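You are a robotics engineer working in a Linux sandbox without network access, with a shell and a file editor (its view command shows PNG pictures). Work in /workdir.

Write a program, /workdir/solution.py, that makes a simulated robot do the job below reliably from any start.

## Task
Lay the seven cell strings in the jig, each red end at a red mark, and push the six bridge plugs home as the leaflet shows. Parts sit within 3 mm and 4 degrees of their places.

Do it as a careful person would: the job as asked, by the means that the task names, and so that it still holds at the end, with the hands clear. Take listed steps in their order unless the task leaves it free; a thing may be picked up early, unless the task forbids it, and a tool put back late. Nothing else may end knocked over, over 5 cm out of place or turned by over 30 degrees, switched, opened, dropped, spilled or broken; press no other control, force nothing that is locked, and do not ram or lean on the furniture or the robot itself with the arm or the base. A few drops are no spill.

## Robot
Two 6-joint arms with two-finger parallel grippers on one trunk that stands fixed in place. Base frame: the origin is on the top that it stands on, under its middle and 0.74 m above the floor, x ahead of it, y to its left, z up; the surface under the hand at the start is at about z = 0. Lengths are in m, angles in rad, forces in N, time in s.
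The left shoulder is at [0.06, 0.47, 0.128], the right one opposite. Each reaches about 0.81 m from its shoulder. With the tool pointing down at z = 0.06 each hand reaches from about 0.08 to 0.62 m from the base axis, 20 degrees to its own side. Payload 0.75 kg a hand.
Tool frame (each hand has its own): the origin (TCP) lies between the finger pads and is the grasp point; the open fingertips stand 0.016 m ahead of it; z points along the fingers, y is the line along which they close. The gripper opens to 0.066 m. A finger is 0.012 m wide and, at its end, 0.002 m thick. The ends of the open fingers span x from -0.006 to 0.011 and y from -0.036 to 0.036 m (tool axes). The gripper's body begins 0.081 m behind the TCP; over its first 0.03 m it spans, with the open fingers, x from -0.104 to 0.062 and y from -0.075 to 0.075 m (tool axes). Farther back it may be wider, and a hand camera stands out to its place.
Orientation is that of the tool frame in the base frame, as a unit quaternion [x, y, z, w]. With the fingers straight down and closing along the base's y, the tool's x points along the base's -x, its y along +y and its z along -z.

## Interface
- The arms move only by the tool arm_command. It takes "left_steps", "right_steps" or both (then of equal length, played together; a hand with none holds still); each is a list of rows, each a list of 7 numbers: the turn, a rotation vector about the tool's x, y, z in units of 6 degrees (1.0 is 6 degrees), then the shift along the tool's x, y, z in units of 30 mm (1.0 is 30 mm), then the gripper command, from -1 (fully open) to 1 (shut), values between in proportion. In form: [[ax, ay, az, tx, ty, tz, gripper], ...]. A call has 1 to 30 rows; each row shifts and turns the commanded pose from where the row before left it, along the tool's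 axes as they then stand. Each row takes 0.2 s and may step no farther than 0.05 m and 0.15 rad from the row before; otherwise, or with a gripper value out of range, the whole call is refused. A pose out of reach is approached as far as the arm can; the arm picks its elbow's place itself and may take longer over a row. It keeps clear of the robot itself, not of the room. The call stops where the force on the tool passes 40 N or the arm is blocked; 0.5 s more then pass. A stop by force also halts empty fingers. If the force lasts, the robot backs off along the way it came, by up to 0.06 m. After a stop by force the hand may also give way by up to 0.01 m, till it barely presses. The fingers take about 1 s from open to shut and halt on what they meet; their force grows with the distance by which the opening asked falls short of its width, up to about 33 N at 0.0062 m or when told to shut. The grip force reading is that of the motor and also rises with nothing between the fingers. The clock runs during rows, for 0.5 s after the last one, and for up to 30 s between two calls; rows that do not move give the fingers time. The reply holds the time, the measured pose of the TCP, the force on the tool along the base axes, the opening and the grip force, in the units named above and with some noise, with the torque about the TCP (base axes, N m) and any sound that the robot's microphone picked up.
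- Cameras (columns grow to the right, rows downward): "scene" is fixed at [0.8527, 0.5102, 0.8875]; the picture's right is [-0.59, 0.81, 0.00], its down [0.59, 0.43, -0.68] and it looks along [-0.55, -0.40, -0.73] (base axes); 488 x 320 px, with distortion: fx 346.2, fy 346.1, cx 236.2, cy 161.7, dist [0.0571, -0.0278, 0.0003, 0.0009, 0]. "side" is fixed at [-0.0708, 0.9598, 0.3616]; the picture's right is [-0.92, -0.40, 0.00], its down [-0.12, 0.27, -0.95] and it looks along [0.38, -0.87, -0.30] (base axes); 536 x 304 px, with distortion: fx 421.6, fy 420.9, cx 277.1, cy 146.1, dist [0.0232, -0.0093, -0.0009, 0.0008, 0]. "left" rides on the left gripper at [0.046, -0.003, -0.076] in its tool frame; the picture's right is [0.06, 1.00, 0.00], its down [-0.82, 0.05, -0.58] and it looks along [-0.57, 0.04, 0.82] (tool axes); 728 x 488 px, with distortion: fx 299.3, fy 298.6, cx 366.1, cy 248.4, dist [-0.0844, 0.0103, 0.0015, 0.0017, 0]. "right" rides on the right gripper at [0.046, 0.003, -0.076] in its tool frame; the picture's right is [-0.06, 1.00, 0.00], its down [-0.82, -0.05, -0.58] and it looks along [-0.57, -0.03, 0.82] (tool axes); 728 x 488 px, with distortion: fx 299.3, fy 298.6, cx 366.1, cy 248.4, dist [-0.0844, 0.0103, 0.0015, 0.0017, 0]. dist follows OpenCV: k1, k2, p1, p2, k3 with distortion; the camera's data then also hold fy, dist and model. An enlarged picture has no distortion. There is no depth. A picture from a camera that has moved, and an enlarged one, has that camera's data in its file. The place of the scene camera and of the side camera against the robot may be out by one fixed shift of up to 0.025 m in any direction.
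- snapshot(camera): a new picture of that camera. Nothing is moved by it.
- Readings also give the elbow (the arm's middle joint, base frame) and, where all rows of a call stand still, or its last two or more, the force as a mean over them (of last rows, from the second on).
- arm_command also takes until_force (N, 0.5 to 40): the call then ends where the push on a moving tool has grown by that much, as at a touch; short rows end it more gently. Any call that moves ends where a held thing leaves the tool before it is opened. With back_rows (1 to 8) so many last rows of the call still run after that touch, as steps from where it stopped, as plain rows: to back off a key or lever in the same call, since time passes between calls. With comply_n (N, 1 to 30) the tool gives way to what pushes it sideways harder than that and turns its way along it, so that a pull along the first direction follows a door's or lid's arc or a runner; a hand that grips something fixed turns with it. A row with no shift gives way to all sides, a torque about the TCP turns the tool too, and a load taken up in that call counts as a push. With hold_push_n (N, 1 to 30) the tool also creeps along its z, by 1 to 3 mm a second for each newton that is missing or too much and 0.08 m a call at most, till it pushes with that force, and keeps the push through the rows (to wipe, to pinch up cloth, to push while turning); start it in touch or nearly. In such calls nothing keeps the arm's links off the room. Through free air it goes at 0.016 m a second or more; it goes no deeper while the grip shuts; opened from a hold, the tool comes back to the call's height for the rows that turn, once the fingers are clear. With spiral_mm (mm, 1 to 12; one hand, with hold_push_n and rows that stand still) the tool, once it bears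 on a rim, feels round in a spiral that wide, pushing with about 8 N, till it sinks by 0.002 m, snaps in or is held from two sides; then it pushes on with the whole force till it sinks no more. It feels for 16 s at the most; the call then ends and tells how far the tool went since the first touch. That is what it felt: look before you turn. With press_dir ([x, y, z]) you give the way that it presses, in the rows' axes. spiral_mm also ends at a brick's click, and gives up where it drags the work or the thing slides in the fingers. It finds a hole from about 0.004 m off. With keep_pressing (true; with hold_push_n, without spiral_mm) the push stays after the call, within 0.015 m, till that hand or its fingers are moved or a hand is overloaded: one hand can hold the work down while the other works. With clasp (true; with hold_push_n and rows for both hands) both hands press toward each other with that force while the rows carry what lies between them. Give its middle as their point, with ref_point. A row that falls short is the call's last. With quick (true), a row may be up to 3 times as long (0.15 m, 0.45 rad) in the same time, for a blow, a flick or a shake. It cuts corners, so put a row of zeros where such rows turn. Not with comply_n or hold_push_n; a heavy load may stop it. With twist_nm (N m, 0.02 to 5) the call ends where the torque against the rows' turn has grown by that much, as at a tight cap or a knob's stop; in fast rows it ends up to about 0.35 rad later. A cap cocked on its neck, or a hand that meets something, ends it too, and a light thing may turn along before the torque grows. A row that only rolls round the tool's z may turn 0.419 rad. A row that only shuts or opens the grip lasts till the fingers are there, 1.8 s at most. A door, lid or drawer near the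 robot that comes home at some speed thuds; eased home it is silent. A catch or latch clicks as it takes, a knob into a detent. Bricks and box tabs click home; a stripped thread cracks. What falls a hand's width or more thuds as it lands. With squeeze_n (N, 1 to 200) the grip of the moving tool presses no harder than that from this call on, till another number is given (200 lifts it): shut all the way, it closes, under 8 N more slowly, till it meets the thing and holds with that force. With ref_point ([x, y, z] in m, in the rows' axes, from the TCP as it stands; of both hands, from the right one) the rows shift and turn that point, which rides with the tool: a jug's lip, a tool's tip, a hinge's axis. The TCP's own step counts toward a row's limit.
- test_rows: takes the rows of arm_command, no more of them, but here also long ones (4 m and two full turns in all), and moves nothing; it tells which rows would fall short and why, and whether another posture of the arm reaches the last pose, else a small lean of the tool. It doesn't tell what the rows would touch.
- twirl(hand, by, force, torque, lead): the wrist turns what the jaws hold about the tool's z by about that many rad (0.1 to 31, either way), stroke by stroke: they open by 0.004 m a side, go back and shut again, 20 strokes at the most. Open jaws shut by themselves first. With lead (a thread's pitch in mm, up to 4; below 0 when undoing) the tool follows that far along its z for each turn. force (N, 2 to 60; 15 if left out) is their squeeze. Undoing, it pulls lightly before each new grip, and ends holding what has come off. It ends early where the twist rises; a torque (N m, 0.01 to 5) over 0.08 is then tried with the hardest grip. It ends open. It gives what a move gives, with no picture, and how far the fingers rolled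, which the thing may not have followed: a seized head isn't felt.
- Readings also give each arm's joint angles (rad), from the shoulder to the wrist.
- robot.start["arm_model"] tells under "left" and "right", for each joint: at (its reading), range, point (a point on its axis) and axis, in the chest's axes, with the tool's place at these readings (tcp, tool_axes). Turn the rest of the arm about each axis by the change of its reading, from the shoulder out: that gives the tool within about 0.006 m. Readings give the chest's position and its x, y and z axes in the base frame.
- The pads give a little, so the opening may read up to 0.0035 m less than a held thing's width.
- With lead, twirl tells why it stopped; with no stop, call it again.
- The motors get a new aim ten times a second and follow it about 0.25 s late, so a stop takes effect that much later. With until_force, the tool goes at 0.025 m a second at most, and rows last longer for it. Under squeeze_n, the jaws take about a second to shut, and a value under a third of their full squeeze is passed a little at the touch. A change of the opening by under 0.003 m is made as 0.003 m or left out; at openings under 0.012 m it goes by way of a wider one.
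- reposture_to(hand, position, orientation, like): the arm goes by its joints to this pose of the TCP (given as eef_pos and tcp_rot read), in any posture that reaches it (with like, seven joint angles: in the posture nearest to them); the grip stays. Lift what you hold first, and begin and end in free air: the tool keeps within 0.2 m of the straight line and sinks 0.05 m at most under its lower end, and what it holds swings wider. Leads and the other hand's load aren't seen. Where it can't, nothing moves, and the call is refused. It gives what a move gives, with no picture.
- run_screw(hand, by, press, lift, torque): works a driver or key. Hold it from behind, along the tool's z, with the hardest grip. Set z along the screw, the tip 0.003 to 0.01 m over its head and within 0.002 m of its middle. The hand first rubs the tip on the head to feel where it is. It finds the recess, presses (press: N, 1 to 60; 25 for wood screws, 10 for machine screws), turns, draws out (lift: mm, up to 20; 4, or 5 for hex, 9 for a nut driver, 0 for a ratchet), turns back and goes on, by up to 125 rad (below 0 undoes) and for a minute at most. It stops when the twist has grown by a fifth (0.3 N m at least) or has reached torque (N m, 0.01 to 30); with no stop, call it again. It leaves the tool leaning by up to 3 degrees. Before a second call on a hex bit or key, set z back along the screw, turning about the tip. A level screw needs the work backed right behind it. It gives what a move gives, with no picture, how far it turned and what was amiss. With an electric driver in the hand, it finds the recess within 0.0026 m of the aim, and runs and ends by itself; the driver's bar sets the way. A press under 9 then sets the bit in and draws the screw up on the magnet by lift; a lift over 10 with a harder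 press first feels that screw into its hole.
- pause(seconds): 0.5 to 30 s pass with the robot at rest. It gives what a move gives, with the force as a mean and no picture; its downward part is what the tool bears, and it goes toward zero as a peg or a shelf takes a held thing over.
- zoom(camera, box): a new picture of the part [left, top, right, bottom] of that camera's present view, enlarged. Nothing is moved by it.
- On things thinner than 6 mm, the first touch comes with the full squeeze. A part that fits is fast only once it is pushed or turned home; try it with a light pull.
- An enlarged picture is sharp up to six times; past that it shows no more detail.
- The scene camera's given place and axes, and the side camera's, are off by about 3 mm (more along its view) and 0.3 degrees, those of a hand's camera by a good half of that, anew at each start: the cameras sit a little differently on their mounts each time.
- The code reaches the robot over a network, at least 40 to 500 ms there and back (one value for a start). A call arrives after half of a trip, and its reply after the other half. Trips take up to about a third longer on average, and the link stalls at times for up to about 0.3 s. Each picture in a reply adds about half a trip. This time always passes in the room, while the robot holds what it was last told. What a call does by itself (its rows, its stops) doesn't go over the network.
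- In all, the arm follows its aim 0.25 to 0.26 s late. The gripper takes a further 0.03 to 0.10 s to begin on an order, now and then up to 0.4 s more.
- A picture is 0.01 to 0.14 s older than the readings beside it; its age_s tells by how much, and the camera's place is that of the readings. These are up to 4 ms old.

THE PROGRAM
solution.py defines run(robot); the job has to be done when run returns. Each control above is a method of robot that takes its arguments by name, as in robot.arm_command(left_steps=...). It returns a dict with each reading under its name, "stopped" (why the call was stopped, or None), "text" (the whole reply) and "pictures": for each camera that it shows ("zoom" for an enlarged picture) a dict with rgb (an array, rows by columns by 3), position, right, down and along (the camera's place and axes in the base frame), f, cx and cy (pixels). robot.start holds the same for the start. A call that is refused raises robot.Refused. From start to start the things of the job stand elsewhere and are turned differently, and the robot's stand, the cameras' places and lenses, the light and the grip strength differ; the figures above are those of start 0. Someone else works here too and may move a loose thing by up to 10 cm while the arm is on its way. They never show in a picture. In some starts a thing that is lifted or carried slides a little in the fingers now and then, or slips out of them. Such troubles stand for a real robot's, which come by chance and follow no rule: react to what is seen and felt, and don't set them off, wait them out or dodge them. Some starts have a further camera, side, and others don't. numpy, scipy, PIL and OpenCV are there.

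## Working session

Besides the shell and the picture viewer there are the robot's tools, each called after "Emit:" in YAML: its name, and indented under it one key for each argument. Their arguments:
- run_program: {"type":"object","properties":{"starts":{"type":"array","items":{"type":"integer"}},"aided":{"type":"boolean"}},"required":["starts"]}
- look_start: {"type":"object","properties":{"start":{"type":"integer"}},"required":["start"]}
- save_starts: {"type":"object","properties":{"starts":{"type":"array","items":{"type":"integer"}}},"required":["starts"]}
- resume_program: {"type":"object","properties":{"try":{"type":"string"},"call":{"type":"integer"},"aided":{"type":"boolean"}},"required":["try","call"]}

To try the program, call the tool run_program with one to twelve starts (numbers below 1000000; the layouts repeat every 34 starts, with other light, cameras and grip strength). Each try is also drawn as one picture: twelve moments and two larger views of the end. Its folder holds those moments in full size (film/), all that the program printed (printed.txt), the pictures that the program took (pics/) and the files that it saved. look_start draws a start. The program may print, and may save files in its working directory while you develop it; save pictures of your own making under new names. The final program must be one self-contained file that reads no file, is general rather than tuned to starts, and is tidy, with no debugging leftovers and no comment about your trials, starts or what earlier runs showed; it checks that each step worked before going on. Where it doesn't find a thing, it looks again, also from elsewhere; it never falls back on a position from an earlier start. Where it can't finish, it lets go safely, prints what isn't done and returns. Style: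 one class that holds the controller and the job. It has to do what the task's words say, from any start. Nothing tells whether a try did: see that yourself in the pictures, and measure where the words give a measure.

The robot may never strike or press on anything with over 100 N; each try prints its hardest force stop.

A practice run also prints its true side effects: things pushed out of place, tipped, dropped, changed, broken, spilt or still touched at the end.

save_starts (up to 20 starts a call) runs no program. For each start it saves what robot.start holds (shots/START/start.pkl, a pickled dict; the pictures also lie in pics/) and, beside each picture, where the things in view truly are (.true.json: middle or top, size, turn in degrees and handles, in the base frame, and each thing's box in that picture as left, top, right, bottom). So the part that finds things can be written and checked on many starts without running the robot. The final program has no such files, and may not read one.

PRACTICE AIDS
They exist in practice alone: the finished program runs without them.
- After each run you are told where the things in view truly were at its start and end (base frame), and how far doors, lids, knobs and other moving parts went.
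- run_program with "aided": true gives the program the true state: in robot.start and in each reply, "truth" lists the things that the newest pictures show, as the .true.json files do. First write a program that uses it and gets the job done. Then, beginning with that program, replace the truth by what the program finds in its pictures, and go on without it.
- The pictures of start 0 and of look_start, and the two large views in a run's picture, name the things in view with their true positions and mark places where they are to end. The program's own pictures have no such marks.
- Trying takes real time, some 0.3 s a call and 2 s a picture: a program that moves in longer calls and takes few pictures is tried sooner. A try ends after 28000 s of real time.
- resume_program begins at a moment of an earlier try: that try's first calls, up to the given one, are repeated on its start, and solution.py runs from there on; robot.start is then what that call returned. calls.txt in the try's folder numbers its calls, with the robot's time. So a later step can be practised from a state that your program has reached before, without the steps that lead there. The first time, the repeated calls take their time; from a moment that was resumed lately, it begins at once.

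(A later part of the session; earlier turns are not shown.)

```bash
cd /workdir && cat src/c_find.py src/d_plan.py
```

```text
    # ------------------------------------------------------------ finding things

    def add(self, kind, frame):
        """Notes a thing that has been found: the nearest lost one of its kind, or a new one."""
        lost = [thing for thing in self.all(kind) if thing.lost]
        if lost:
            thing = min(lost, key=lambda t: norm(t.pose[:3, 3] - frame[:3, 3]))
        else:
            thing = SimpleNamespace(kind=kind)
            self.things.append(thing)
        thing.pose, thing.lost, thing.goal, thing.presses, thing.snapped = frame, False, None, 0, False
        return thing

    def all(self, *kinds):
        return [thing for thing in self.things if thing.kind in kinds]

    def missing(self, kind):
        return sum(not thing.lost for thing in self.all(kind)) < COUNT.get(kind, 1)

    def boxes(self, things):
        return [(self.where(thing) @ pose(box[:3]), box[3:]) for thing in things for box in BOXES[thing.kind]]

    def chart(self, view):
        """Enters on the map where a view shows the bare table and where something white."""
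        points = apply(inv(view.pose), CELLS)
        seen = in_frame(view, points) & (norm(points, axis=-1) < 3.5 * view.pose[2, 3])
        tint = colours(sample(view.image, project(view, points)))
        self.teal |= ndimage.binary_opening(seen & tint.teal)
        self.white |= seen & tint.white

    def white_patch(self, half, yaws, allowed):
        """The pose of the white rectangle on the map that is best surrounded by bare table."""
        value = np.where(self.teal, -1.0, self.white)
        for frame, size in self.boxes(self.all('jig', 'leaflet')):
            value[box_distance(CELLS + 0.01 * Z, frame, size) < 0.015] = -0.5
        span = int(norm(half) / CELL) + 4
        around = np.moveaxis(np.mgrid[-span:span + 1, -span:span + 1], 0, -1) * CELL
        best, best_score = None, 0.8
        for yaw in yaws:
            beyond = (abs(around @ spin(Z, yaw)[:2, :2]) - half).max(-1)
            inside, rim = beyond < 0, (beyond >= 0) & (beyond < 0.015)
            score = cv2.filter2D(value, -1, inside / inside.sum() - rim / rim.sum()) * allowed
            if score.max() > best_score:
                best, best_score = pose(CELLS.reshape(-1, 3)[score.argmax()], yaw * Z), score.max()
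        return best

    def find_white(self, kind, views):
        """Looks on the map for the leaflet or the holder, and confirms it in the views."""
        ahead = CELLS[..., 0] - self.jig.pose[0, 3]
        if kind == 'leaflet':
            guess = self.white_patch((0.03, 0.21), np.arange(-16, 17, 2) * DEG, (ahead > 0.12) & (ahead < 0.36))
            turn = pose(-0.03 * X, LEAFLET_LEAN * Y)
        else:
            guess = self.white_patch((0.09, 0.04), np.arange(0, 180, 4) * DEG, CELLS[..., 1] > self.wall)
            turn = pose()
        if guess is None:
            return
        thing, frame, count = SimpleNamespace(kind=kind), guess @ turn, 0
        for view in views:
            result = self.fit(view, thing, frame, [0.02, 0.02, 0.001, 0.005, 0.005, 0.08], 0.03)
            if result.share > 0.55 and result.count > max(count, 35):
                frame, count = self.rested(view, kind, result.pose), result.count
        if count:
            self.add(kind, frame)

    def find_wall(self):
        """The wall stands along the table's right edge."""
        bare = self.teal[(CELLS[:, 0, 0] > 0.15) & (CELLS[:, 0, 0] < 0.6)]
        wide = np.flatnonzero(bare.sum(0) > 12)
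        self.wall = min(self.wall, CELLS[0, wide[0], 1]) if len(wide) else self.wall

    def over_jig(self, point):
        return box_distance(point, self.jig.pose, np.array([0.122, 0.17, 1])) < 0

    def rested(self, view, kind, frame):
        """Moves a fitted pose along the line of sight onto the table or the holder, if it is nearly there."""
        low = np.sort(corners(kind, frame)[:8, 2])[:4].mean() if kind != 'leaflet' else frame[2, 3]
        level = HOLDER_HEIGHT if kind == 'plug' and frame[2, 2] > 0.9 else 0
        if abs(low - level) > 0.007 or self.over_jig(frame[:3, 3]):
            return frame
        ray = frame[:3, 3] - view.pose[:3, 3]
        return pose(ray * (level - low) / ray[2]) @ frame

    def identify(self, view, thing, guesses, search):
        """The best fit of a part that is about at one of the guessed poses, or None."""
        kind, scores = thing.kind, []
        for guess in guesses:
            frame = inv(view.pose) @ guess
            seen = visible(view, frame, self.model(thing, guess), view.fingers)
            scores.append(best_shift(view, frame, seen, search * view.focal[0] / frame[2, 3])[1] if len(seen) else 0)
        best = None
        for k in np.argsort(scores)[::-1][:6]:
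            result = self.fit(view, thing, guesses[k], [0.01, 0.01, 0.01, 0.06, 0.06, 0.15], search)
            result = self.fit(view, thing, result.pose, [0.004, 0.004, 0.004, 0.04, 0.04, 0.06])
            if result.share > 0.65 and result.count > 0.2 * len(EDGES[kind]) and (not best or result.worth > best.worth):
                best = result
        return best

    def string_at(self, view, pixel):
        """Fits a string whose red cube is at a pixel, on the table or on top of the jig."""
        cells = grid(range(-138, -12, 9), (-13, 0, 13), (-18,))[:, :3]
        guesses = []
        for level in (0, RAIL_HEIGHT, RAIL_HEIGHT + 0.015):
            frames = pose(cast(view, pixel, level + 0.021)[0], np.outer(np.arange(360) * DEG, Z))
            blue = colours(sample(view.image, project(view, apply(inv(view.pose) @ frames, cells)))).blue
            blue = ndimage.gaussian_filter1d(blue.clip(0, 0.1).mean(1), 2, mode='wrap')
            if blue.max() > 0.03:
                guesses += [frames[(blue.argmax() + k) % 360] @ pose([-CUBE_X, 0, -0.021]) for k in (-3, 0, 3)]
        if guesses:
            view = self.look(view.arm, corners('string', guesses[1], 0.025))
            return self.identify(view, SimpleNamespace(kind='string'), guesses, 0.012)
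        return None

    def plug_at(self, view, pixel):
        """Fits a plug whose body is at a pixel, however it rests."""
        over_jig = self.over_jig(cast(view, pixel, RAIL_HEIGHT)[0])
        guesses = [pose(cast(view, pixel, max(height, over_jig * 0.03))[0], yaw * DEG * Z) @ rest @ pose(-0.012 * Z)
                   for rest, height in PLUG_RESTS for yaw in range(0, 180 if abs(rest[2, 2]) > 0.5 else 360, 15)]
        view = self.look(view.arm, corners('plug', guesses[0], 0.025))
        return self.identify(view, SimpleNamespace(kind='plug'), guesses, 0.012)

    def discover(self, view):
        """Examines the red and the yellow patches of a view that nothing known accounts for."""
        tint = colours(view.image)
        for kind, mask, examine in (('string', tint.red, self.string_at), ('plug', tint.yellow, self.plug_at)):
            if not self.missing(kind):
                continue
            tried = list(apply(self.jig.pose, MARKS)) if kind == 'string' else []
            for pixel, depth in zip(*patch_middles(mask)):
                spot, foot = cast(view, pixel, RAIL_HEIGHT)[0], cast(view, pixel, -0.005)
                away = norm(spot - view.pose[:3, 3])
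                known = [thing for thing in self.all(kind, 'leaflet') if not thing.lost]
                covers = [(inv(view.pose) @ frame, box_faces(half + 0.003)) for frame, half in self.boxes(known)]
                if (self.missing(kind) and depth * away / view.focal[0] > 0.003 and away < min(0.5, 2.2 * view.pose[2, 3])
                        and all(norm(spot - other) > 0.012 for other in tried)
                        and not hidden(apply(inv(view.pose), foot), covers)[0]):
                    tried.append(spot)
                    result = examine(view, pixel)
                    if result:
                        self.add(kind, self.rested(view, kind, result.pose))

    def observe(self, arm):
        """Takes a picture, follows up the loose things near the hand, and looks out for the missing ones."""
        view = self.look(arm)
        self.chart(view)
        for thing in self.all('holder', 'string', 'plug'):
            if thing.lost or any(a.held is thing for a in self.arms) or norm(thing.pose[:3, 3] - view.pose[:3, 3]) > 0.25:
                continue
            result = self.fit(view, thing, thing.pose, [0.004, 0.004, 0.001, 0.02, 0.02, 0.04], 0.005)
            if result.seen < 0.2 * len(EDGES[thing.kind]):
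                continue
            if result.share < 0.3:
                thing.lost, thing.goal = True, None
            elif result.share > 0.6 and thing.goal is None:
                thing.pose = self.rested(view, thing.kind, result.pose)
        if self.missing('holder'):
            self.find_white('holder', [view])
        self.discover(view)
        return view

    def turn_camera(self, target, distance, side=0.0, slant=0.0):
        """Brings a camera to where it sees a point past the fingers, if it can from that side and at that slant."""
        options = []
        for arm in self.arms:
            if arm.held:
                continue
            way = target - arm.shoulder
            tilt, turn = np.array(list(product((12, 25, 40, 55), range(-135, 136, 45)))).T * DEG
            tools = np.array([downward(NIL, np.arctan2(way[1], way[0]) + a, t - 14 * DEG) for t, a in zip(tilt, turn)])
            tools[:, :3, 3] = target - apply(tools @ arm.mount, distance * unit(np.array([[0, -0.38, 1]])))[:, 0]
            ok = self.roomy(arm, tools)
            cost = abs(tilt - slant) + 0.15 * abs(turn - side) + 2 * norm(way)
            options += [(c, arm, tool) for c, tool in zip(cost[ok], tools[ok])]
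        for _, arm, tool in sorted(options, key=lambda option: option[0])[:3]:
            arm.opening = OPEN
            if self.clear_way(arm) and self.go(arm, tool):
                return arm
        return None

    def survey(self, kinds):
        """Looks over the table, from other sides if need be, until no thing of these kinds is missing."""
        reached = np.min([norm(CELLS - arm.shoulder * [1, 1, 0], axis=-1) for arm in self.arms], 0)
        views = []
        for side, distance in ((0, 0.33), (np.pi / 2, 0.27), (-np.pi / 2, 0.22)):
            unseen = (reached < 0.74) & (reached > 0.1) & (CELLS[..., 0] > 0.08) & (abs(CELLS[..., 1]) < 0.62)
            for frame, half in self.boxes(self.all('leaflet')):
                unseen &= box_distance(CELLS, frame, half) > 0.03
            while any(map(self.missing, kinds)):
                worth = ndimage.uniform_filter(1.0 * unseen, 25) * unseen
                if worth.max() < 0.25:
                    break
                for thing in self.all(*kinds):
                    if thing.lost:
                        worth *= 0.1 + np.exp(-norm(CELLS - thing.pose[:3, 3], axis=-1) / 0.1)
                target = CELLS.reshape(-1, 3)[(ndimage.gaussian_filter(worth, 6) * unseen).argmax()]
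                unseen &= norm(CELLS - target, axis=-1) > 0.07
                arm = self.turn_camera(target, distance, side)
                if arm:
                    views.append(self.observe(arm))
                    self.find_wall()
                    if self.missing('leaflet'):
                        self.find_white('leaflet', views)
                    points = apply(inv(views[-1].pose), CELLS[unseen])
                    unseen[unseen] = ~(in_frame(views[-1], points, 45) & ~hidden(points, views[-1].fingers)
                                       & (points[:, 1] < 0) & (norm(points, axis=1) < 1.45 * views[-1].pose[2, 3]))

    # ------------------------------------------------------------ planning

    def obstacles(self, arm, skip=None, alone=False):
        """Boxes (frame, half size) that the arm has to keep clear of, the table first; alone leaves out the other arm."""
        boxes = [(pose([0.3, 0, -0.5]), np.array([2, 2, 0.5])),
                 (pose([0.3, self.wall - 0.5, 0.5]), np.array([1, 0.5, 1])),
                 (pose(), np.array([0.045, 0.045, 0.05])),
                 (spin(Y, -0.2) @ pose([0, 0, 0.3]), np.array([0.035, 0.03, 0.3]))]
        for each in self.arms:
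            boxes += [(pose(each.shoulder * [1, 1, 0], turn * Z), np.array(half))
                      for turn in (0, np.pi / 4) for half in ([0.075, 0.075, 0.02], [0.05, 0.05, 0.17])]
        if not alone:
            other = self.other(arm)
            elbow, tool = links(other.shoulder, other.q + other.offset)
            boxes.append((tool @ pose([-0.02, 0, -0.1]), np.array([0.09, 0.08, 0.12])))
            boxes += [(pose(p), np.full(3, 0.04)) for p in np.linspace(elbow, apply(tool, -HAND * Z), 5)]
        return boxes + self.boxes([thing for thing in self.things if thing is not arm.held and thing is not skip])

    @staticmethod
    def body_gap(arm, q, boxes):
        """The least gap round the gripper's body and the arm at true joint angles q."""
        elbow, tool = links(arm.shoulder, q)
        corner = arm.shoulder + (spin(Z, q[:, 0]) @ spin(Y, q[:, 1]))[:, :3, 2] * UPPER_ARM[2]
        limbs = np.concatenate([corner[None], np.linspace(elbow, tool[:, :3, 3] - HAND * tool[:, :3, 2], 6)])
        return np.minimum(ball_clearance(apply(tool, HAND_BALLS[:, :3]), HAND_BALLS[:, 3], boxes),
                          ball_clearance(limbs.swapaxes(0, 1), 0.05, boxes))

    @staticmethod
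    def finger_gap(tools, opening, boxes):
        return ball_clearance(apply(tools, np.concatenate(finger_points(opening))), 0.0, boxes)

    @staticmethod
    def load_gap(kind, frames, boxes):
        return ball_clearance(apply(frames, CARRIED_BALLS[kind][:, :3]), CARRIED_BALLS[kind][:, 3], boxes)

    @staticmethod
    def reach(arm, tool):
        """True joint angles for tool poses, and whether each is well within range and away from the arm's own foot."""
        q = joints_for(arm.shoulder, tool)
        body = tool[..., :2, 3] - 0.1 * tool[..., :2, 2] - arm.shoulder[:2]
        return q, ((q > JOINT_LOW) & (q < JOINT_HIGH)).all(-1) & (norm(body, axis=-1) > 0.19)

    def roomy(self, arm, tools):
        """At which tool poses the open hand and its arm are well clear of everything but the other arm."""
        (q, ok), boxes = self.reach(arm, tools), self.obstacles(arm, alone=True)
        return ok & (np.minimum(self.body_gap(arm, q, boxes), self.finger_gap(tools, OPEN, boxes)) > 0.015)

    def setbacks(self, arm, tools):
        """How often the arm has failed at about each of the tool poses."""
        return sum((norm(tools[..., :3, 3] - tool[:3, 3], axis=-1) < 0.015)
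                   & (norm(tools[..., :3, :3] - tool[:3, :3], axis=(-1, -2)) < 0.2)
                   for who, tool in self.failures if who is arm)

    def room(self, arm, tools, width, boxes):
        """How much room the hand has to come down to each tool pose round a thing, and the opening that gives most."""
        room, opening = np.full(len(tools), -1.0), np.zeros(len(tools))
        rows = np.flatnonzero((tools[:, 2, 2] < -0.5) & (norm(tools[:, :3, 3] - arm.shoulder, axis=1) < 0.8))
        for height in (HOVER, 0):
            if len(rows):
                q, ok = self.reach(arm, raised(tools[rows], height))
                rows, q = rows[ok], q[ok]
        if len(rows):
            body = self.body_gap(arm, q, boxes) - 0.002
            extras = np.array([0.016, 0.011, 0.007] if width else [0])
            slack = np.array([np.minimum(self.finger_gap(tools[rows], width + extra, boxes[1:]), extra / 2 or 0.008)
                              for extra in extras])
            room[rows], opening[rows] = np.minimum(body, slack.max(0)), width + extras[slack.argmax(0)]
        return room, opening

    def routes(self, arm, start, goal):
        """Ways between two sets of true joint angles, each as legs: up, across and down; the lowest first."""
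        ends = links(arm.shoulder, np.array([start, goal]))[1]
        part = np.linspace(0, 1, 25)[:, None]
        swung = links(arm.shoulder, start + part * (goal - start))[1]
        flat = ends[0, :3, 3] + part * (ends[1, :3, 3] - ends[0, :3, 3])
        bowed = flat + np.sin(np.pi * part) * [0.06, 0, 0]
        for height, track in product((0, 0.075, 0.1, 0.13, 0.17, 0.22, 0.28), (flat, swung[:, :3, 3], bowed)):
            across = swung.copy()
            across[:, :2, 3] = track[:, :2]
            across[:, 2, 3] = np.maximum(flat[:, 2], height)
            legs = [self.straight(arm, ends[0], across[0], 8), joints_for(arm.shoulder, across),
                    self.straight(arm, across[-1], ends[1], 8)]
            path = np.vstack(legs)
            if abs(np.diff(path, axis=0)).max() < 0.6 and ((path > JOINT_LOW - 0.3) & (path < JOINT_HIGH + 0.08)).all():
                yield [leg for leg in legs if abs(leg[-1] - leg[0]).max() > 0.002]

    def go(self, arm, goal):
        """Moves through free air to a tool pose. Tells whether it got there."""
        boxes, end = self.obstacles(arm), joints_for(arm.shoulder, goal)
        if self.body_gap(arm, end[None], boxes)[0] < -0.004:
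            return False
        best, best_slack = None, -0.012
        for legs in self.routes(arm, arm.q + arm.offset, end):
            if not legs:
                return True
            path = np.vstack([self.timed(arm, leg, 0.012) for leg in legs])
            tools = links(arm.shoulder, path)[1]
            gap = np.minimum(self.body_gap(arm, path, boxes), self.finger_gap(tools, max(arm.opening, arm.width), boxes))
            if arm.held:
                gap = np.minimum(gap, self.load_gap(arm.held.kind, tools @ arm.grip, boxes))
            steps = np.r_[0, np.cumsum(abs(np.diff(path, axis=0)).max(1))]
            wanted = np.minimum(0.016, np.minimum(gap[0] + 0.04 * steps, gap[-1] + 0.04 * (steps[-1] - steps)) - 0.002)
            slack = (gap - wanted).min()
            if slack > best_slack:
                best, best_slack = legs, slack
            if slack >= 0:
                break
        return best is not None and self.travel(arm, best)

    def park(self, arm):
        spot = downward([0.33, arm.side * 0.43, 0.19])
        return norm(self.tool(arm)[:3, 3] - spot[:3, 3]) < 0.03 or self.go(arm, spot)

    def clear_way(self, arm):
        """Takes the other arm out of this one's way."""
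        other = self.other(arm)
        return other.side * self.tool(other)[1, 3] > 0.36 or self.park(other)

    def table(self):
        """The cells of the map that lie well inside the table's edges."""
        return ndimage.binary_erosion(ndimage.binary_fill_holes(ndimage.binary_closing(self.teal, iterations=6)),
                                      iterations=8)

    def holds(self, kind):
        return [SimpleNamespace(arm=arm, grasp=grasp, cost=cost) for arm in self.arms for grasp, cost in GRASPS[kind]]

    def free_spots(self, kind):
        """Poses in which a part can be laid down on the bare table."""
        boxes = self.obstacles(self.left, alone=True)[1:]
        places = CELLS[::9, ::9][self.table()[::9, ::9]]
        rest = pose() if kind == 'string' else raised(PLUG_RESTS[0][0] @ pose(-0.012 * Z), 0.006)
        spots = (pose(places[:, None], np.outer(np.arange(8) * np.pi / 4, Z)) @ rest).reshape(-1, 4, 4)
        return spots[self.load_gap(kind, spots, boxes) > 0.025]

    def hop_costs(self, kind, frames, holds, skip=None):
        """For each pose of a part and each hold (arm, grasp, cost): what it costs to take or leave the part there,
        and the pose that goes with that cost, among those which look alike."""
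        twins = frames[:, None] @ TWINS[kind]
        costs = np.zeros(twins.shape[:2] + (len(holds),))
        for arm in self.arms:
            own = [k for k, hold in enumerate(holds) if hold.arm is arm]
            tools = twins[:, :, None] @ np.array([holds[k].grasp for k in own])
            room = self.room(arm, tools.reshape(-1, 4, 4), WIDTH[kind], self.obstacles(arm, skip, alone=True))[0]
            cost = np.where(room > 0.002, 0.004 / room.clip(0.002) - 0.5, np.inf)
            strain = 3 * (0.76 + tools[..., 2, 2]).clip(0) + 6 * (norm(tools[..., :3, 3] - arm.shoulder, axis=-1) - 0.56).clip(0)
            costs[:, :, own] = cost.reshape(tools.shape[:3]) + strain + 0.7 * self.setbacks(arm, tools)
        return costs.min(1), twins[np.arange(len(frames))[:, None], costs.argmin(1)]

    def plan(self, goal, things):
        """The first hop of the cheapest way to bring one of the things to a goal, or None.

        A hop is one pick and one put with one arm. Where no single hop will do, the part is passed on by way of the
        table or of a free socket.
        """
        kind = goal.kind
        holds = self.holds(kind)
        holds += [SimpleNamespace(arm=arm, grasp=inv(arm.grip), cost=0.0) for arm in self.arms if arm.held]
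        hold_cost = np.array([hold.cost for hold in holds])
        picks = []
        for thing in things:
            costs, frames = self.hop_costs(kind, self.where(thing)[None], holds, thing)
            if any(arm.held for arm in self.arms):
                costs[0, :-1], costs[0, -1] = np.inf, 0
            wrong_side = kind == 'string' and (thing.pose[1, 3] > self.jig.pose[1, 3]) != (goal.place[1, 3] > -LANE_PITCH / 2)
            picks.append((thing, costs[0] + hold_cost + 1.0 * wrong_side, frames[0]))
        stops = [goal]
        for relayed in (False, True):
            if relayed:
                stops += [other for other in self.goals if other.kind == kind == 'plug' and other is not goal
                          and self.occupant(other) is None]
            frames = np.array([self.jig.pose @ stop.place @ pose(LOOSE * (kind == 'plug') * Z) for stop in stops])
            if relayed:
                frames = np.concatenate([frames, self.free_spots(kind)])
            costs, twins = self.hop_costs(kind, frames, holds, things[0] if len(things) == 1 else None)
            detour = 1.5 + 2 * norm(frames[:, :3, 3] - frames[0, :3, 3], axis=1) + (np.arange(len(frames)) < len(stops))
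            onward = np.r_[0, np.full(len(frames) - 1, np.inf)]
            for _ in range(3 * relayed):
                by_hold = (costs + onward[:, None]).min(0) + hold_cost
                onward[1:] = (costs + by_hold)[1:, :2 * len(GRASPS[kind])].min(1) + detour[1:]
            totals = costs + onward[:, None]
            thing, cost, taken = min(picks, key=lambda pick: (pick[1] + totals).min())
            stop, hold = np.unravel_index((cost + totals).argmin(), totals.shape)
            if cost[hold] + totals[stop, hold] < (np.inf if relayed else 3):
                return SimpleNamespace(thing=thing, arm=holds[hold].arm, grasp=holds[hold].grasp, source=taken[hold],
                                       target=twins[stop, hold], stop=stops[stop] if stop < len(stops) else None,
                                       cost=cost[hold] + totals[stop, hold])
        return None

    def touches(self, thing, point, yaws, way=NIL):
        """The best arm, tool pose and point of the fingertips for touching a thing and taking it along a way.

        Fingers that lean touch with their lower edge.
        """
        options = []
        yaw, lean = np.array(list(product(yaws, np.array([0, 4, 8, 12, 18, 30, 45, -4, -8, -12, -18]) * DEG))).T
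        contacts = TIP + np.outer(np.sign(lean), 0.0048 * X)
        tools = np.array([downward(point, a, b) for a, b in zip(yaw, lean)]) @ pose(-contacts)
        for arm in self.arms:
            boxes = self.obstacles(arm, thing, alone=True)
            room = np.min([self.room(arm, pose(k * way) @ tools, 0, boxes)[0] for k in (0, 0.5, 1)], 0)
            cost = 2 * abs(lean) + 0.4 * (lean != 0) + 0.2 * (1 - np.cos(yaw)) - 100 * room + 2 * norm(point - arm.shoulder)
            cost += 0.3 * self.setbacks(arm, tools)
            options += [(cost[k], arm, tools[k], contacts[k]) for k in np.flatnonzero(room > 0.002)]
        return min(options, key=lambda option: option[0])[1:] if options else (None, None, None)

    def drags(self, things):
        """Ways (thing, shift) to slide one of the things to where it is easier to take, the best first."""
        options = []
        ways = np.array([length * spin(Z, a * DEG)[:3, 0] for length in (0.025, 0.05, 0.08) for a in range(0, 360, 20)])
        for thing in things:
            boxes = self.obstacles(self.left, thing, alone=True)[1:]
            gaps = np.array([self.load_gap(thing.kind, pose(k * ways) @ thing.pose, boxes) for k in np.linspace(0, 1, 9)])
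            ends = pose(ways) @ thing.pose
            cell = np.round((ends[:, :2, 3] - CELLS[0, 0, :2]) / CELL).astype(int).clip(0, np.array(self.teal.shape) - 1)
            away = np.min([norm(ends[:, :3, 3] - arm.shoulder, axis=1) for arm in self.arms], 0)
            cost = (self.hop_costs(thing.kind, ends, self.holds(thing.kind), thing)[0].min(1).clip(None, 3)
                    - 30 * gaps[-1] + 6 * norm(ways, axis=1) + 10 * (away - 0.5).clip(0) + ~self.table()[tuple(cell.T)]
                    + 400 * (np.minimum(gaps[0], 0.004) - gaps.min(0)).clip(0))
            options += [(c, thing, way) for c, way in zip(cost, ways)]
        return [option[1:] for option in sorted(options, key=lambda option: option[0])]
```

```bash
cd /workdir && cat src/e_work.py src/f_job.py src/z_run.py; cat sm.sh; cat dev/trace.py dev/common.py
```

```text
    # ------------------------------------------------------------ handling

    def measure(self, arm, thing, margin=0.02, strained=False):
        """An enlarged view of a thing and its fit there, or None in its place if the thing isn't as expected.

        A held thing may have swivelled between the pads, if it fits badly or has been strained.
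        """
        frame = self.where(thing)
        view = self.look(arm, corners(thing.kind, frame, margin))
        result = self.fit(view, thing, frame, np.repeat([0.003, 0.05], 3), 0.007)
        result = self.fit(view, thing, result.pose, np.repeat([0.003, 0.05], 3))
        if arm.held is thing and (strained or result.share < 0.8):
            pivot = self.tool(arm) @ pose(TIP - 0.004 * Z)
            guesses = pivot @ spin(Y, np.arange(-48, 49, 4) * DEG) @ inv(pivot) @ frame
            other = self.identify(view, thing, guesses, 0.012)
            if other and other.worth > result.worth + 4:
                result = other
        if result.share < 0.55 or result.count < 20:
            return view, None
        if arm.held is thing:
            arm.grip = arm.mount @ result.frame
        return view, result

    def jig_in(self, view):
        """The jig's pose as a view shows it, which takes out what is left of the arm's error at that place.

        Where the view holds too little of the jig, the camera's whole picture is taken, or else the one before.
        """
        result = self.fit(view, self.jig, self.jig.pose, np.full(6, 1e-4), 0.004)
        if result.share < 0.6 or result.count < 36:
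            result = self.fit(self.look(view.arm), self.jig, self.jig.pose, np.full(6, 1e-4), 0.004)
        if result.share > 0.6 and result.count > 15:
            view.arm.jig = result.pose
        return self.jig.pose if view.arm.jig is None else view.arm.jig

    def pick(self, hop):
        """Takes a part and lifts it. Tells whether it is in the hand."""
        arm, thing = hop.arm, hop.thing
        thing.pose, width = hop.source, WIDTH[thing.kind]
        arm.opening = width + 0.016
        if not (self.clear_way(arm) and self.go(arm, raised(thing.pose @ hop.grasp, HOVER))):
            return False
        self.observe(arm)
        moved = twist(inv(hop.source) @ thing.pose)
        if thing.lost or norm(moved[:3]) > 0.025 or norm(moved[3:]) > 0.4:
            return False
        result = self.measure(arm, thing)[1]
        if result is None:
            thing.lost = True
            return False
        thing.pose = result.pose
        tool = thing.pose @ hop.grasp
        room, opening = self.room(arm, tool[None], width, self.obstacles(arm, thing))
        if room[0] < 0.0005:
            return False
        arm.opening = opening[0]
        if (self.settle(arm, raised(tool, 0.016)) and self.shift(arm, -0.016 * Z)
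                and self.settle(arm, tool, 0.0015, 2) and self.set_opening(arm, 0)
                and abs(arm.width + 0.0012 - width) < 0.003):
            arm.held, arm.grip = thing, inv(self.tool(arm)) @ thing.pose
            self.shift(arm, HOVER * Z)
            if arm.held:
                self.measure(arm, thing)
            return arm.held is thing
        self.let_go(arm, opening[0])
        return False

    def let_go(self, arm, opening):
        """Opens the fingers and lifts them clear."""
        if arm.held:
            arm.held.pose, arm.held = self.where(arm.held), None
        self.set_opening(arm, opening)
        self.shift(arm, 0.018 * Z)
        arm.opening = max(opening, 0.046)
        self.shift(arm, 0.022 * Z, 0.015)

    def put(self, hop):
        """Puts the held part where a hop takes it, and lets go once it is there. Tells whether it came that far."""
        arm, thing, target = hop.arm, hop.thing, hop.target
        if not (self.clear_way(arm) and self.go(arm, raised(target, 0.022) @ inv(arm.grip))) or not arm.held:
            return False
        view, result = self.measure(arm, thing, 0.03)
        jig = self.jig_in(view) if hop.stop else self.jig.pose
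        target = jig @ inv(self.jig.pose) @ target
        room, opening = self.room(arm, (target @ inv(arm.grip))[None], WIDTH[thing.kind], self.obstacles(arm))
        if result is None:
            self.set_down()
        if result is None or room[0] < 0:
            return False
        if hop.stop is None:
            there = self.lower(arm, target)
        elif thing.kind == 'string':
            there = self.lay(arm, target)
        else:
            there = self.insert(arm, inv(jig) @ raised(target, -LOOSE))
        if not there or not arm.held:
            self.shift(arm, 0.025 * Z)
            return False
        self.let_go(arm, opening[0])
        if hop.stop and self.sits(arm, thing, hop.stop) and thing.kind == 'string':
            thing.goal = hop.stop
        return True

    def lower(self, arm, target, height=0.005, points=NIL):
        """Lines the held part up over a pose and lowers it until it bears lightly. Tells whether it got there."""
        for _ in range(3):
            if not (self.settle(arm, raised(target, height) @ inv(arm.grip), 0.0007, 6, apply(arm.grip, points))
                    and arm.held and self.shift(arm, (target - self.where(arm.held))[2, 3] * Z - 0.0007 * Z, 0.004)):
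                return False
            if arm.held and norm((self.where(arm.held) - target)[:3, 3]) < 0.003:
                return True
        return False

    def lay(self, arm, target):
        """Sets the string's held end into its lane first, a little short of the rail, and slides it back to it."""
        end = np.sign(inv(arm.grip)[0, 3])
        pivot = pose(0.085 * end * X)
        entry = target @ pose(-0.0015 * end * X) @ pivot @ spin(Y, 1.2 * DEG * end) @ inv(pivot)
        if not self.lower(arm, entry, 0.008, np.outer([0.08, -0.03], end * X)):
            return False
        for more in (0.0005, 0.001, 0.002):
            short = -end * (inv(target) @ self.tool(arm) @ arm.grip)[0, 3]
            if short > 0.0004:
                self.shift(arm, (short + more) * end * target[:3, 0])
        return True

    def sight_pins(self, arm, place, strained=False):
        """The held plug's pose when home at a place of the jig, and how far its pins' tips are from the holes."""
        view, result = self.measure(arm, arm.held, strained=strained) if arm.held else (None, None)
        if result is None:
            return None, None
        home = self.jig_in(view) @ place
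        return home, apply(result.pose, -PIN_LENGTH * Z) - home[:3, 3]

    def line_up(self, arm, place, offset):
        """Brings the plug's pins over their holes by sight, and a little lower than the rim. Tells whether it did."""
        home = self.sight_pins(arm, place)[0]
        for _ in range(3):
            tips = apply(arm.grip, np.outer(SIGNS, PIN_Y * Y) - PIN_LENGTH * Z)
            if home is None or not self.settle(
                    arm, pose(offset + (PIN_LENGTH + 0.0025) * Z) @ home @ inv(arm.grip), 0.0006, 5, tips):
                return False
            home, miss = self.sight_pins(arm, place)
            if home is None or norm((miss - offset)[:2]) < 0.0008:
                break
        return home is not None and self.glide(arm, pose(offset + (PIN_LENGTH - 0.003) * Z) @ home @ inv(arm.grip), 0.004)

    def insert(self, arm, place):
        """Presses the plug's pins half way in, firmly only once they are seen to have entered. Tells whether it did."""
        for offset in np.array([NIL, NIL, NIL, X, -X, Y, -Y]) * 0.0009:
            if not self.line_up(arm, place, offset):
                return False
            floor = (self.jig.pose @ place)[2, 3] + LOOSE - 0.001
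            for forces, depth in (((3,), 0.001), ((5.5, 8, 10), 0.004)):
                self.press(arm, arm.grip[:3, 3], forces, floor)
                home, miss = self.sight_pins(arm, place, True)
                if home is None or miss[2] > -depth or norm(miss[:2]) > 0.003:
                    break
                floor = home[2, 3] + LOOSE - 0.001
            else:
                return True
            self.shift(arm, (0.005 if home is None else 0.004 - min(miss[2], 0)) * Z)
        return False

    def plugged(self, thing, goal):
        """Whether a plug stands with its pins in a goal's sockets."""
        there = inv(self.jig.pose @ goal.place) @ thing.pose
        return there[2, 2] > 0.985 and abs(there[1, 1]) > 0.98 and norm(there[:2, 3]) < 0.003 and there[2, 3] < PIN_LENGTH

    def sits(self, arm, thing, goal, height=0.0018):
        """Measures a part against the jig in one picture. Tells whether it sits at its goal.

        The picture tells least about the height, so a plug that has been heard to snap home is given more leeway.
        """
        view, result = self.measure(arm, thing, 0.03)
        if result is None:
            return False
        thing.pose = self.jig.pose @ inv(self.jig_in(view)) @ result.pose
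        points = corners(thing.kind, pose())[:8:2]
        misses = abs(apply(inv(self.jig.pose @ goal.place) @ thing.pose @ TWINS[thing.kind], points) - points)
        limits = [0.004, 0.004, 0.006] if thing.snapped else [0.0024, 0.0024, height]
        return bool((misses < limits).all((1, 2)).any())

    def examine(self, thing, goal):
        """Looks at a part from close by and aslant, from two sides if need be, and notes whether it sits."""
        thing.goal = None
        for side in (0, 1.5):
            arm = self.turn_camera(thing.pose[:3, 3], 0.15, side, 50 * DEG)
            if arm and self.sits(arm, thing, goal):
                thing.goal = goal
                return
        if arm:
            self.observe(arm)

    def push_home(self, thing, goal):
        """Presses a plug that stands in its sockets with two fingertips, and notes whether it has gone home."""
        top = apply(thing.pose, PLUG_HEIGHT * Z)
        arm, tool, contact = self.touches(thing, top, heading(self.jig.pose) + np.array([0, np.pi]))
        thing.presses += 1
        if arm is None:
            return
        self.failures.append((arm, tool))
        arm.opening = 0.046
        if not (self.clear_way(arm) and self.go(arm, raised(tool, 0.02))):
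            return
        result = self.measure(arm, thing)[1]
        if result is None:
            thing.lost = True
            return
        tool = pose(apply(result.pose, PLUG_HEIGHT * Z) - top) @ tool
        self.set_opening(arm, 0.016)
        if self.settle(arm, raised(tool, 0.002), 0.0007, 6) and self.shift(arm, -0.003 * Z, 0.003):
            thing.snapped |= self.press(arm, contact, (3, 6, 9, 12, 15, 18, 21, 23))
        self.shift(arm, 0.024 * Z)
        self.set_opening(arm, 0.046)
        thing.pose = self.jig.pose @ goal.place if thing.snapped else result.pose
        if self.sits(arm, thing, goal) and thing.snapped:
            thing.goal = goal
        elif thing.snapped or thing.presses > 2:
            self.examine(thing, goal)

    def drag(self, things):
        """Slides a part that can't be taken where it is, with the shut fingertips on top of it."""
        def top(part):
            box = corners(part.kind, part.pose)[8:16] if part.kind == 'string' else corners(part.kind, part.pose)[:8]
            return np.r_[box.mean(0)[:2], box[:, 2].max()]

        for thing, way in self.drags(things)[:25]:
            arm, tool, contact = self.touches(thing, top(thing), np.arange(0, 360, 30) * DEG, way)
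            if arm:
                break
        else:
            return
        before, arm.opening = top(thing), 0.046
        if not (self.clear_way(arm) and self.go(arm, raised(tool, HOVER))):
            return
        self.observe(arm)
        if thing.lost or norm(top(thing) - before) > 0.02:
            return
        self.set_opening(arm, 0)
        if self.settle(arm, pose(top(thing) - before + 0.003 * Z) @ tool, 0.0012) and self.shift(arm, -0.004 * Z, 0.003):
            self.wipe(arm, contact, 6, way)
            thing.pose = pose((self.tool(arm) - pose(top(thing) - before) @ tool)[:3, 3] * [1, 1, 0]) @ thing.pose
        self.shift(arm, HOVER * Z)
        self.set_opening(arm, OPEN)
        self.observe(arm)

    def set_down(self):
        """Lays whatever is in a hand on a free spot of the table, as nearly at rest as the grip allows."""
        for arm in self.arms:
            if not arm.held:
                continue
            thing, spots = arm.held, self.free_spots(arm.held.kind)[::8]
            here = self.where(thing)
            frames = pose(spots[:, :3, 3] * [1, 1, 0] - here[:3, 3] * [1, 1, 0]
                          - corners(thing.kind, here)[:, 2].min() * Z) @ here
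            frames = frames[self.room(arm, frames @ inv(arm.grip), WIDTH[thing.kind], self.obstacles(arm))[0] > 0.003]
            if len(frames):
                target = frames[norm(frames[:, :3, 3] - here[:3, 3], axis=1).argmin()]
                if self.go(arm, raised(target, 0.02) @ inv(arm.grip)) and arm.held:
                    self.lower(arm, target)
            self.let_go(arm, WIDTH[thing.kind] + 0.016)
            thing.lost = True

    def find_lost(self):
        """Looks for the things that aren't where they were, and forgets those that can't be found."""
        self.survey({thing.kind for thing in self.things if thing.lost})
        self.things = [thing for thing in self.things if not thing.lost]

    # ------------------------------------------------------------ the job

    def set_goals(self):
        """The places of the parts in the jig's frame, in the leaflet's order."""
        self.goals = [SimpleNamespace(kind='string', name=f'the string of lane {lane + 1}',
                                      place=pose([0, lane_y(lane), -LANE_DEPTH], np.pi * (red_side(lane) < 0) * Z))
                      for lane in (0, 2, 4, 6, 1, 3, 5)]
        self.goals += [SimpleNamespace(kind='plug', name=f'bridge plug {k + 1}', place=pose(centre))
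                       for k, centre in enumerate(socket_centres())]

    def done(self, goal):
        return any(thing.goal is goal for thing in self.things)

    def undone(self, kinds=COUNT):
        return [goal for goal in self.goals if goal.kind in kinds and not self.done(goal)]

    def occupant(self, goal):
        """The part that lies about at a goal, if there is one."""
        for thing in self.all(goal.kind):
            there = inv(self.jig.pose @ goal.place) @ thing.pose
            if not thing.lost and not any(arm.held is thing for arm in self.arms) and norm(there[:3, 3]) < 0.02:
                return thing
        return None

    def prepare(self):
        """Calibrates the arms and finds everything on the table. Tells whether the work can begin."""
        for arm in self.arms:
            self.resync(arm)
        views = []
        for arm in self.arms:
            own = self.learn_arm(arm)
            if not own:
                return False
            views += own
        for view in views:
            self.chart(view)
        self.find_wall()
        self.find_white('leaflet', views)
        self.survey(('leaflet', 'holder', 'string', 'plug'))
        return True

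    def fill(self, goal):
        """Works at a goal until a part has been seen to sit there. Tells whether one does."""
        searched = False
        for _ in range(20):
            held = [arm.held for arm in self.arms if arm.held]
            if not held and any(thing.lost for thing in self.things):
                self.find_lost()
            if self.done(goal):
                return True
            occupant = self.occupant(goal)
            if not held and occupant and goal.kind == 'plug' and self.plugged(occupant, goal):
                self.push_home(occupant, goal)
                continue
            free = [thing for thing in self.all(goal.kind)
                    if thing.goal is None and not thing.lost and (thing is occupant or not thing.presses)]
            things = held or [thing for thing in free if thing is occupant] or [
                thing for thing in free if self.over_jig(thing.pose[:3, 3])] or free
            if not things:
                if searched:
                    break
                searched = True
                self.survey([goal.kind])
                continue
            hop = self.plan(goal, things)
            if hop is None:
                self.set_down() if held else self.drag(things)
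            elif held and not self.put(hop):
                self.failures.append((hop.arm, hop.target @ hop.grasp))
            elif not held and not self.pick(hop):
                self.failures.append((hop.arm, hop.source @ hop.grasp))
        self.set_down()
        return self.done(goal)

    def inspect(self):
        """Looks at every part in the jig once more; those that don't sit right lose their goals."""
        for side in SIGNS:
            arm = self.turn_camera(apply(self.jig.pose, [0, side * 0.07, 0]), 0.27)
            doubtful = [thing for thing in self.things if thing.goal and side * (thing.goal.place[1, 3] + MM) > 0
                        and not (arm and self.sits(arm, thing, thing.goal, 0.004))]
            for thing in doubtful:
                self.examine(thing, thing.goal)

    def attempt(self, step, *arguments):
        """Does a step. If the robot refuses a call of it, gives None and leaves the arms aiming where they stand."""
        try:
            return step(*arguments)
        except self.robot.Refused as refusal:
            print('The robot refused a call:', refusal)
            for arm in self.arms:
                self.resync(arm)
            return None

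    def run(self):
        try:
            if self.attempt(self.prepare):
                for kinds in (['string'], ['string', 'plug']):
                    for _ in range(3):
                        for goal in self.undone(kinds):
                            self.attempt(self.fill, goal)
                        self.attempt(self.inspect)
                        if not self.undone(kinds):
                            break
        finally:
            self.attempt(self.set_down)
            for arm in self.arms:
                self.attempt(self.park, arm)
            undone = ', '.join(goal.name for goal in self.undone())
            print('Not done: ' + undone if undone else 'All strings are laid and all plugs are home.')


def run(robot):
    StringJob(robot).run()
#!/bin/bash
# short summary of oddities in a run
for r in "$@"; do echo "#### $r"; grep -E "FAIL|NO PLAN|SET DOWN|drag|find_lost|examine|[^s] -> False|stop|thud|low$|add -> .*NEW" runs/$r/trace.txt | grep -v "^ *[0-9.]* *play_rows -> f .*F [-0-9.]*  $" | sed 's/play_rows -> //; s/stops so far[^N]*N//; s/  */ /g' | cut -c1-${W:-140}; done
def run(robot):
    j=StringJob(robot); traced(j,j.run)

import pickle, time
np.set_printoptions(precision=2, suppress=True, linewidth=190)
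def mmdeg(T): return twist(T)*np.repeat([1e3,1/DEG],3)
def true_pose(t):
    yaw=np.radians(t['yaw']+90); c=np.array(t['centre'])
    if 'string' in t['name']: return 'string',pose([c[0],c[1],c[2]-.0105],yaw*Z)
    if t['name']=='bridge plug':
        if t['tilt']>45: return 'plug',pose(c,yaw*Z)@spin(Y,-np.pi/2)@pose(-.0045*Z)
        return 'plug',pose(c,yaw*Z)@pose(-.0045*Z)
    if 'holder' in t['name']: return 'holder',pose([c[0],c[1],0],(yaw-np.pi/2)*Z)
    if 'leaflet' in t['name']: return 'leaflet',pose([c[0],c[1],0],yaw*Z)@pose(-.0965*X,LEAFLET_LEAN*Y)
    return None,None
def overlay(job,view,thing,res):
    im=view.image[...,:3].astype(np.uint8).copy()
    e=visible(view,res.frame,job.model(thing,res.pose),job.solids(view,thing))
    if len(e):
        _,px,ac=edge_pixels(view,res.frame,e); sc=(view.focal[0]/300)**.7; off,f=find_edges(view,px,ac,e[:,15:19],1.5*sc)
        for u,o in zip(px,f&(abs(off)<.8*sc)): cv2.circle(im,tuple(np.round(u*16).astype(int)),20,(0,255,0) if o else (255,0,255),-1,cv2.LINE_AA,4)
    return im[...,::-1].copy()
def near(j,kind,xy): return min((t for t in j.things if t.kind==kind),key=lambda t:norm(t.pose[:2,3]-xy))
_n=[0]
def shot(j,v,*pairs):
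    im=v.image[...,2::-1].astype(np.uint8)
    for t,r in pairs:
        o=overlay(j,v,t,r); im=np.where((o!=v.image[...,2::-1]).any(2)[...,None],o,im)
    _n[0]+=1; cv2.imwrite(f's{_n[0]}.png',im)
def sound(j): return ' '.join(l for l in j.reply['text'].split('\n') if not l.startswith(('left','right','time','chest')))
def restore(robot,path):
    j=StringJob.__new__(StringJob); d=pickle.load(open('/workdir/runs/'+path,'rb'))[0]; j.__dict__.update(d); j.robot=robot; j.read(robot.start); return j
def truth_near(j,arm,p):
    r=j.robot.snapshot(camera=arm.name); T=r.get('truth'); T=T['things'] if isinstance(T,dict) else T
    T=[t for t in T or [] if t['name']=='bridge plug']
    if not T: return None
    t=min(T,key=lambda t:norm(np.array(t['centre'])[:2]-p[:2])); return t['centre'],t['yaw'],t['tilt'],t['foot_top_z']
import traceback
def traced(j,body):
    np.set_printoptions(precision=1); F=open('trace.txt','w'); depth=[0]; stats=dict(); V=[]
    def log(*a): print(f"{j.reply.get('time',0):6.1f}",' '*depth[0],*a,file=F,flush=True)
    def P(T): return f"{T[:3,3]*1e3}"
    def wrap(name,before=None,after=None):
        f=getattr(j,name)
        def g(*a,**k):
            if before: log(name,before(*a,**k)); stats[name]=stats.get(name,0)+1
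            depth[0]+=1
            try: r=f(*a,**k)
            finally: depth[0]-=1
            if after:
                m=after(r,*a,**k)
                if m is not None: log(name,'->',m)
            return r
        setattr(j,name,g)
    def hop(h): return 'None' if h is None else f"{h.arm.name} {P(h.source)} > {P(h.target)} lean {np.degrees(np.arctan2(h.grasp[0,2],-h.grasp[2,2])):.0f} cost {h.cost:.2f} {h.stop and h.stop.name}"
    def save(name='state.pkl'):
        d={k:v for k,v in j.__dict__.items() if not callable(v)}; pickle.dump((d|dict(robot=None,reply=None),[],None),open(name,'wb'))
    def rel(t,g):
        return min((mmdeg(inv(j.jig.pose@g.place)@t.pose@w) for w in TWINS[t.kind]),key=lambda e:norm(e[3:]))
    last=[None]; look=j.look
    def logged(arm,around=None):
        v=look(arm,around); last[0]=v; v.n=len(V); V.append(0); return v
    j.look=logged
    def bad(v,t,r,tag):
        _n[0]+=1; cv2.imwrite(f'bad{_n[0]}_{tag}.jpg',overlay(j,v,t,r)); return f'bad{_n[0]}'
    def measured(r,arm,t,*a,**k):
        v,res=r
        if res and res.share>.85 and norm(mmdeg(inv(pre[0])@res.pose))<1.2: return None
        if res is None: return 'FAIL '+bad(v,t,SimpleNamespace(frame=inv(v.pose)@j.where(t),pose=j.where(t)),'measure')
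        return f"{res.share:.2f} {res.count} {mmdeg(inv(pre[0])@res.pose)}"+(' '+bad(v,t,res,'low') if res.share<.7 else '')
    pre=[None]; meas=j.measure
    def m2(arm,t,*a,**k): pre[0]=j.where(t); return meas(arm,t,*a,**k)
    j.measure=m2
    wrap('measure',None,measured)
    wrap('prepare',None,lambda r:(save('start.pkl'),r,{k:len(j.all(k)) for k in BOXES})[1:])
    wrap('fill',lambda g:'== '+g.name,lambda r,g:None if r else 'FAILED')
    wrap('plan',None,lambda r,*a:'NO PLAN' if r is None else None)
    wrap('pick',hop,lambda r,h:f"{r} w {h.arm.width}"); wrap('put',hop)
    wrap('go',None,lambda r,a,g:None if r else f'FAILED {a.name} {P(j.tool(a))} {P(g)}')
    wrap('play_rows',None,lambda r,a,*x,**k:(f"{k.get('hold_push_n','')} F {a.force} {sound(j)[:170]}") if not PR[0] and (r['stopped'] or 'heard' in r['text'] or 'hold_push_n' in k) else None)
    wrap('settle',None,lambda r,a,g,*x:None if norm((j.tool(a)-g)[:3,3])<.0018 else f"{r} off {(j.tool(a)-g)[:3,3]*1e3}")
    wrap('lower',None,lambda r,a,g,*x:a.held and f"{mmdeg(inv(g)@j.where(a.held))}")
    wrap('lay',None,lambda r,a,g:a.held and f"{mmdeg(inv(g)@j.where(a.held))}")
    wrap('insert',lambda a,g:'',lambda r,a,g:f"{r}")
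    JF=[None]; fit=j.fit
    def fit2(v,t,*a,**k):
        r=fit(v,t,*a,**k)
        if t is j.jig: JF[0]=f"{'wide' if v.focal[0]<330 else 'zoom'} {r.share:.2f} {r.count}"
        return r
    j.fit=fit2
    wrap('sight_pins',None,lambda r,a,g,*x:None if r[0] is None else f"{r[1]*1e3} rot {mmdeg(inv(r[0])@j.where(a.held))[3:]} jig {JF[0]} {(r[0]-j.jig.pose@g)[:3,3]*1e3}")
    PR=[None]; pr=j.press
    def pr2(a,point,forces,*x):
        PR[0]=(j.tool(a),point,list(forces)); log('press',a.name,f'lean {np.degrees(np.arccos(-j.tool(a)[2,2])):.1f}')
        try: return pr(a,point,forces,*x)
        finally: PR[0]=None
    j.press=pr2
    def pressed(r,a,*x,**k):
        if PR[0]: T,p,fs=PR[0]; return f"f {fs.pop(0)} tip {(apply(j.tool(a),p)-apply(T,p))*1e3} rot {twist(j.tool(a)@inv(T))[3:]/DEG} F {a.force[2]} {'SNAP' if 'snap' in r['text'] else ''} {r['stopped'] or ''}"
    wrap('play_rows',None,pressed)
    wrap('sits',None,lambda r,a,t,g,*x:f"{r} {rel(t,g)}")
    wrap('add',None,lambda r,k,T:f"{k} {P(T)} z {T[2,:3]}")
    wrap('push_home',lambda t,g:''); wrap('examine',lambda t,g:g.name); wrap('drag',lambda ts:' '.join(P(t.pose) for t in ts)); wrap('inspect',lambda:'')
    wrap('find_lost',lambda:' '.join(t.kind+P(t.pose) for t in j.things if t.lost)); wrap('survey',lambda k:k)
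    sd=j.set_down
    def sd2():
        if any(a.held for a in j.arms): log('SET DOWN'); stats['set_down']=stats.get('set_down',0)+1
        return sd()
    j.set_down=sd2
    GL=[]; gl=j.glide
    def gl2(a,goal,pace=.008,least=.002):
        rec=dict(t=j.reply['time'],arm=a.name,q0=a.q.copy(),aim0=a.aim.copy(),goal=joints_for(a.shoulder,goal)-a.offset,bias=a.bias.copy(),least=least,free=np.ndim(least)>0,held=a.held and a.held.kind)
        r=gl(a,goal,pace,least); rec.update(q1=a.q.copy(),aim1=a.aim.copy(),ok=r); GL.append(rec); return r
    j.glide=gl2
    try: body()
    finally: pickle.dump(GL,open('glides.pkl','wb')); save(); print(stats,len(V),'pics')
```

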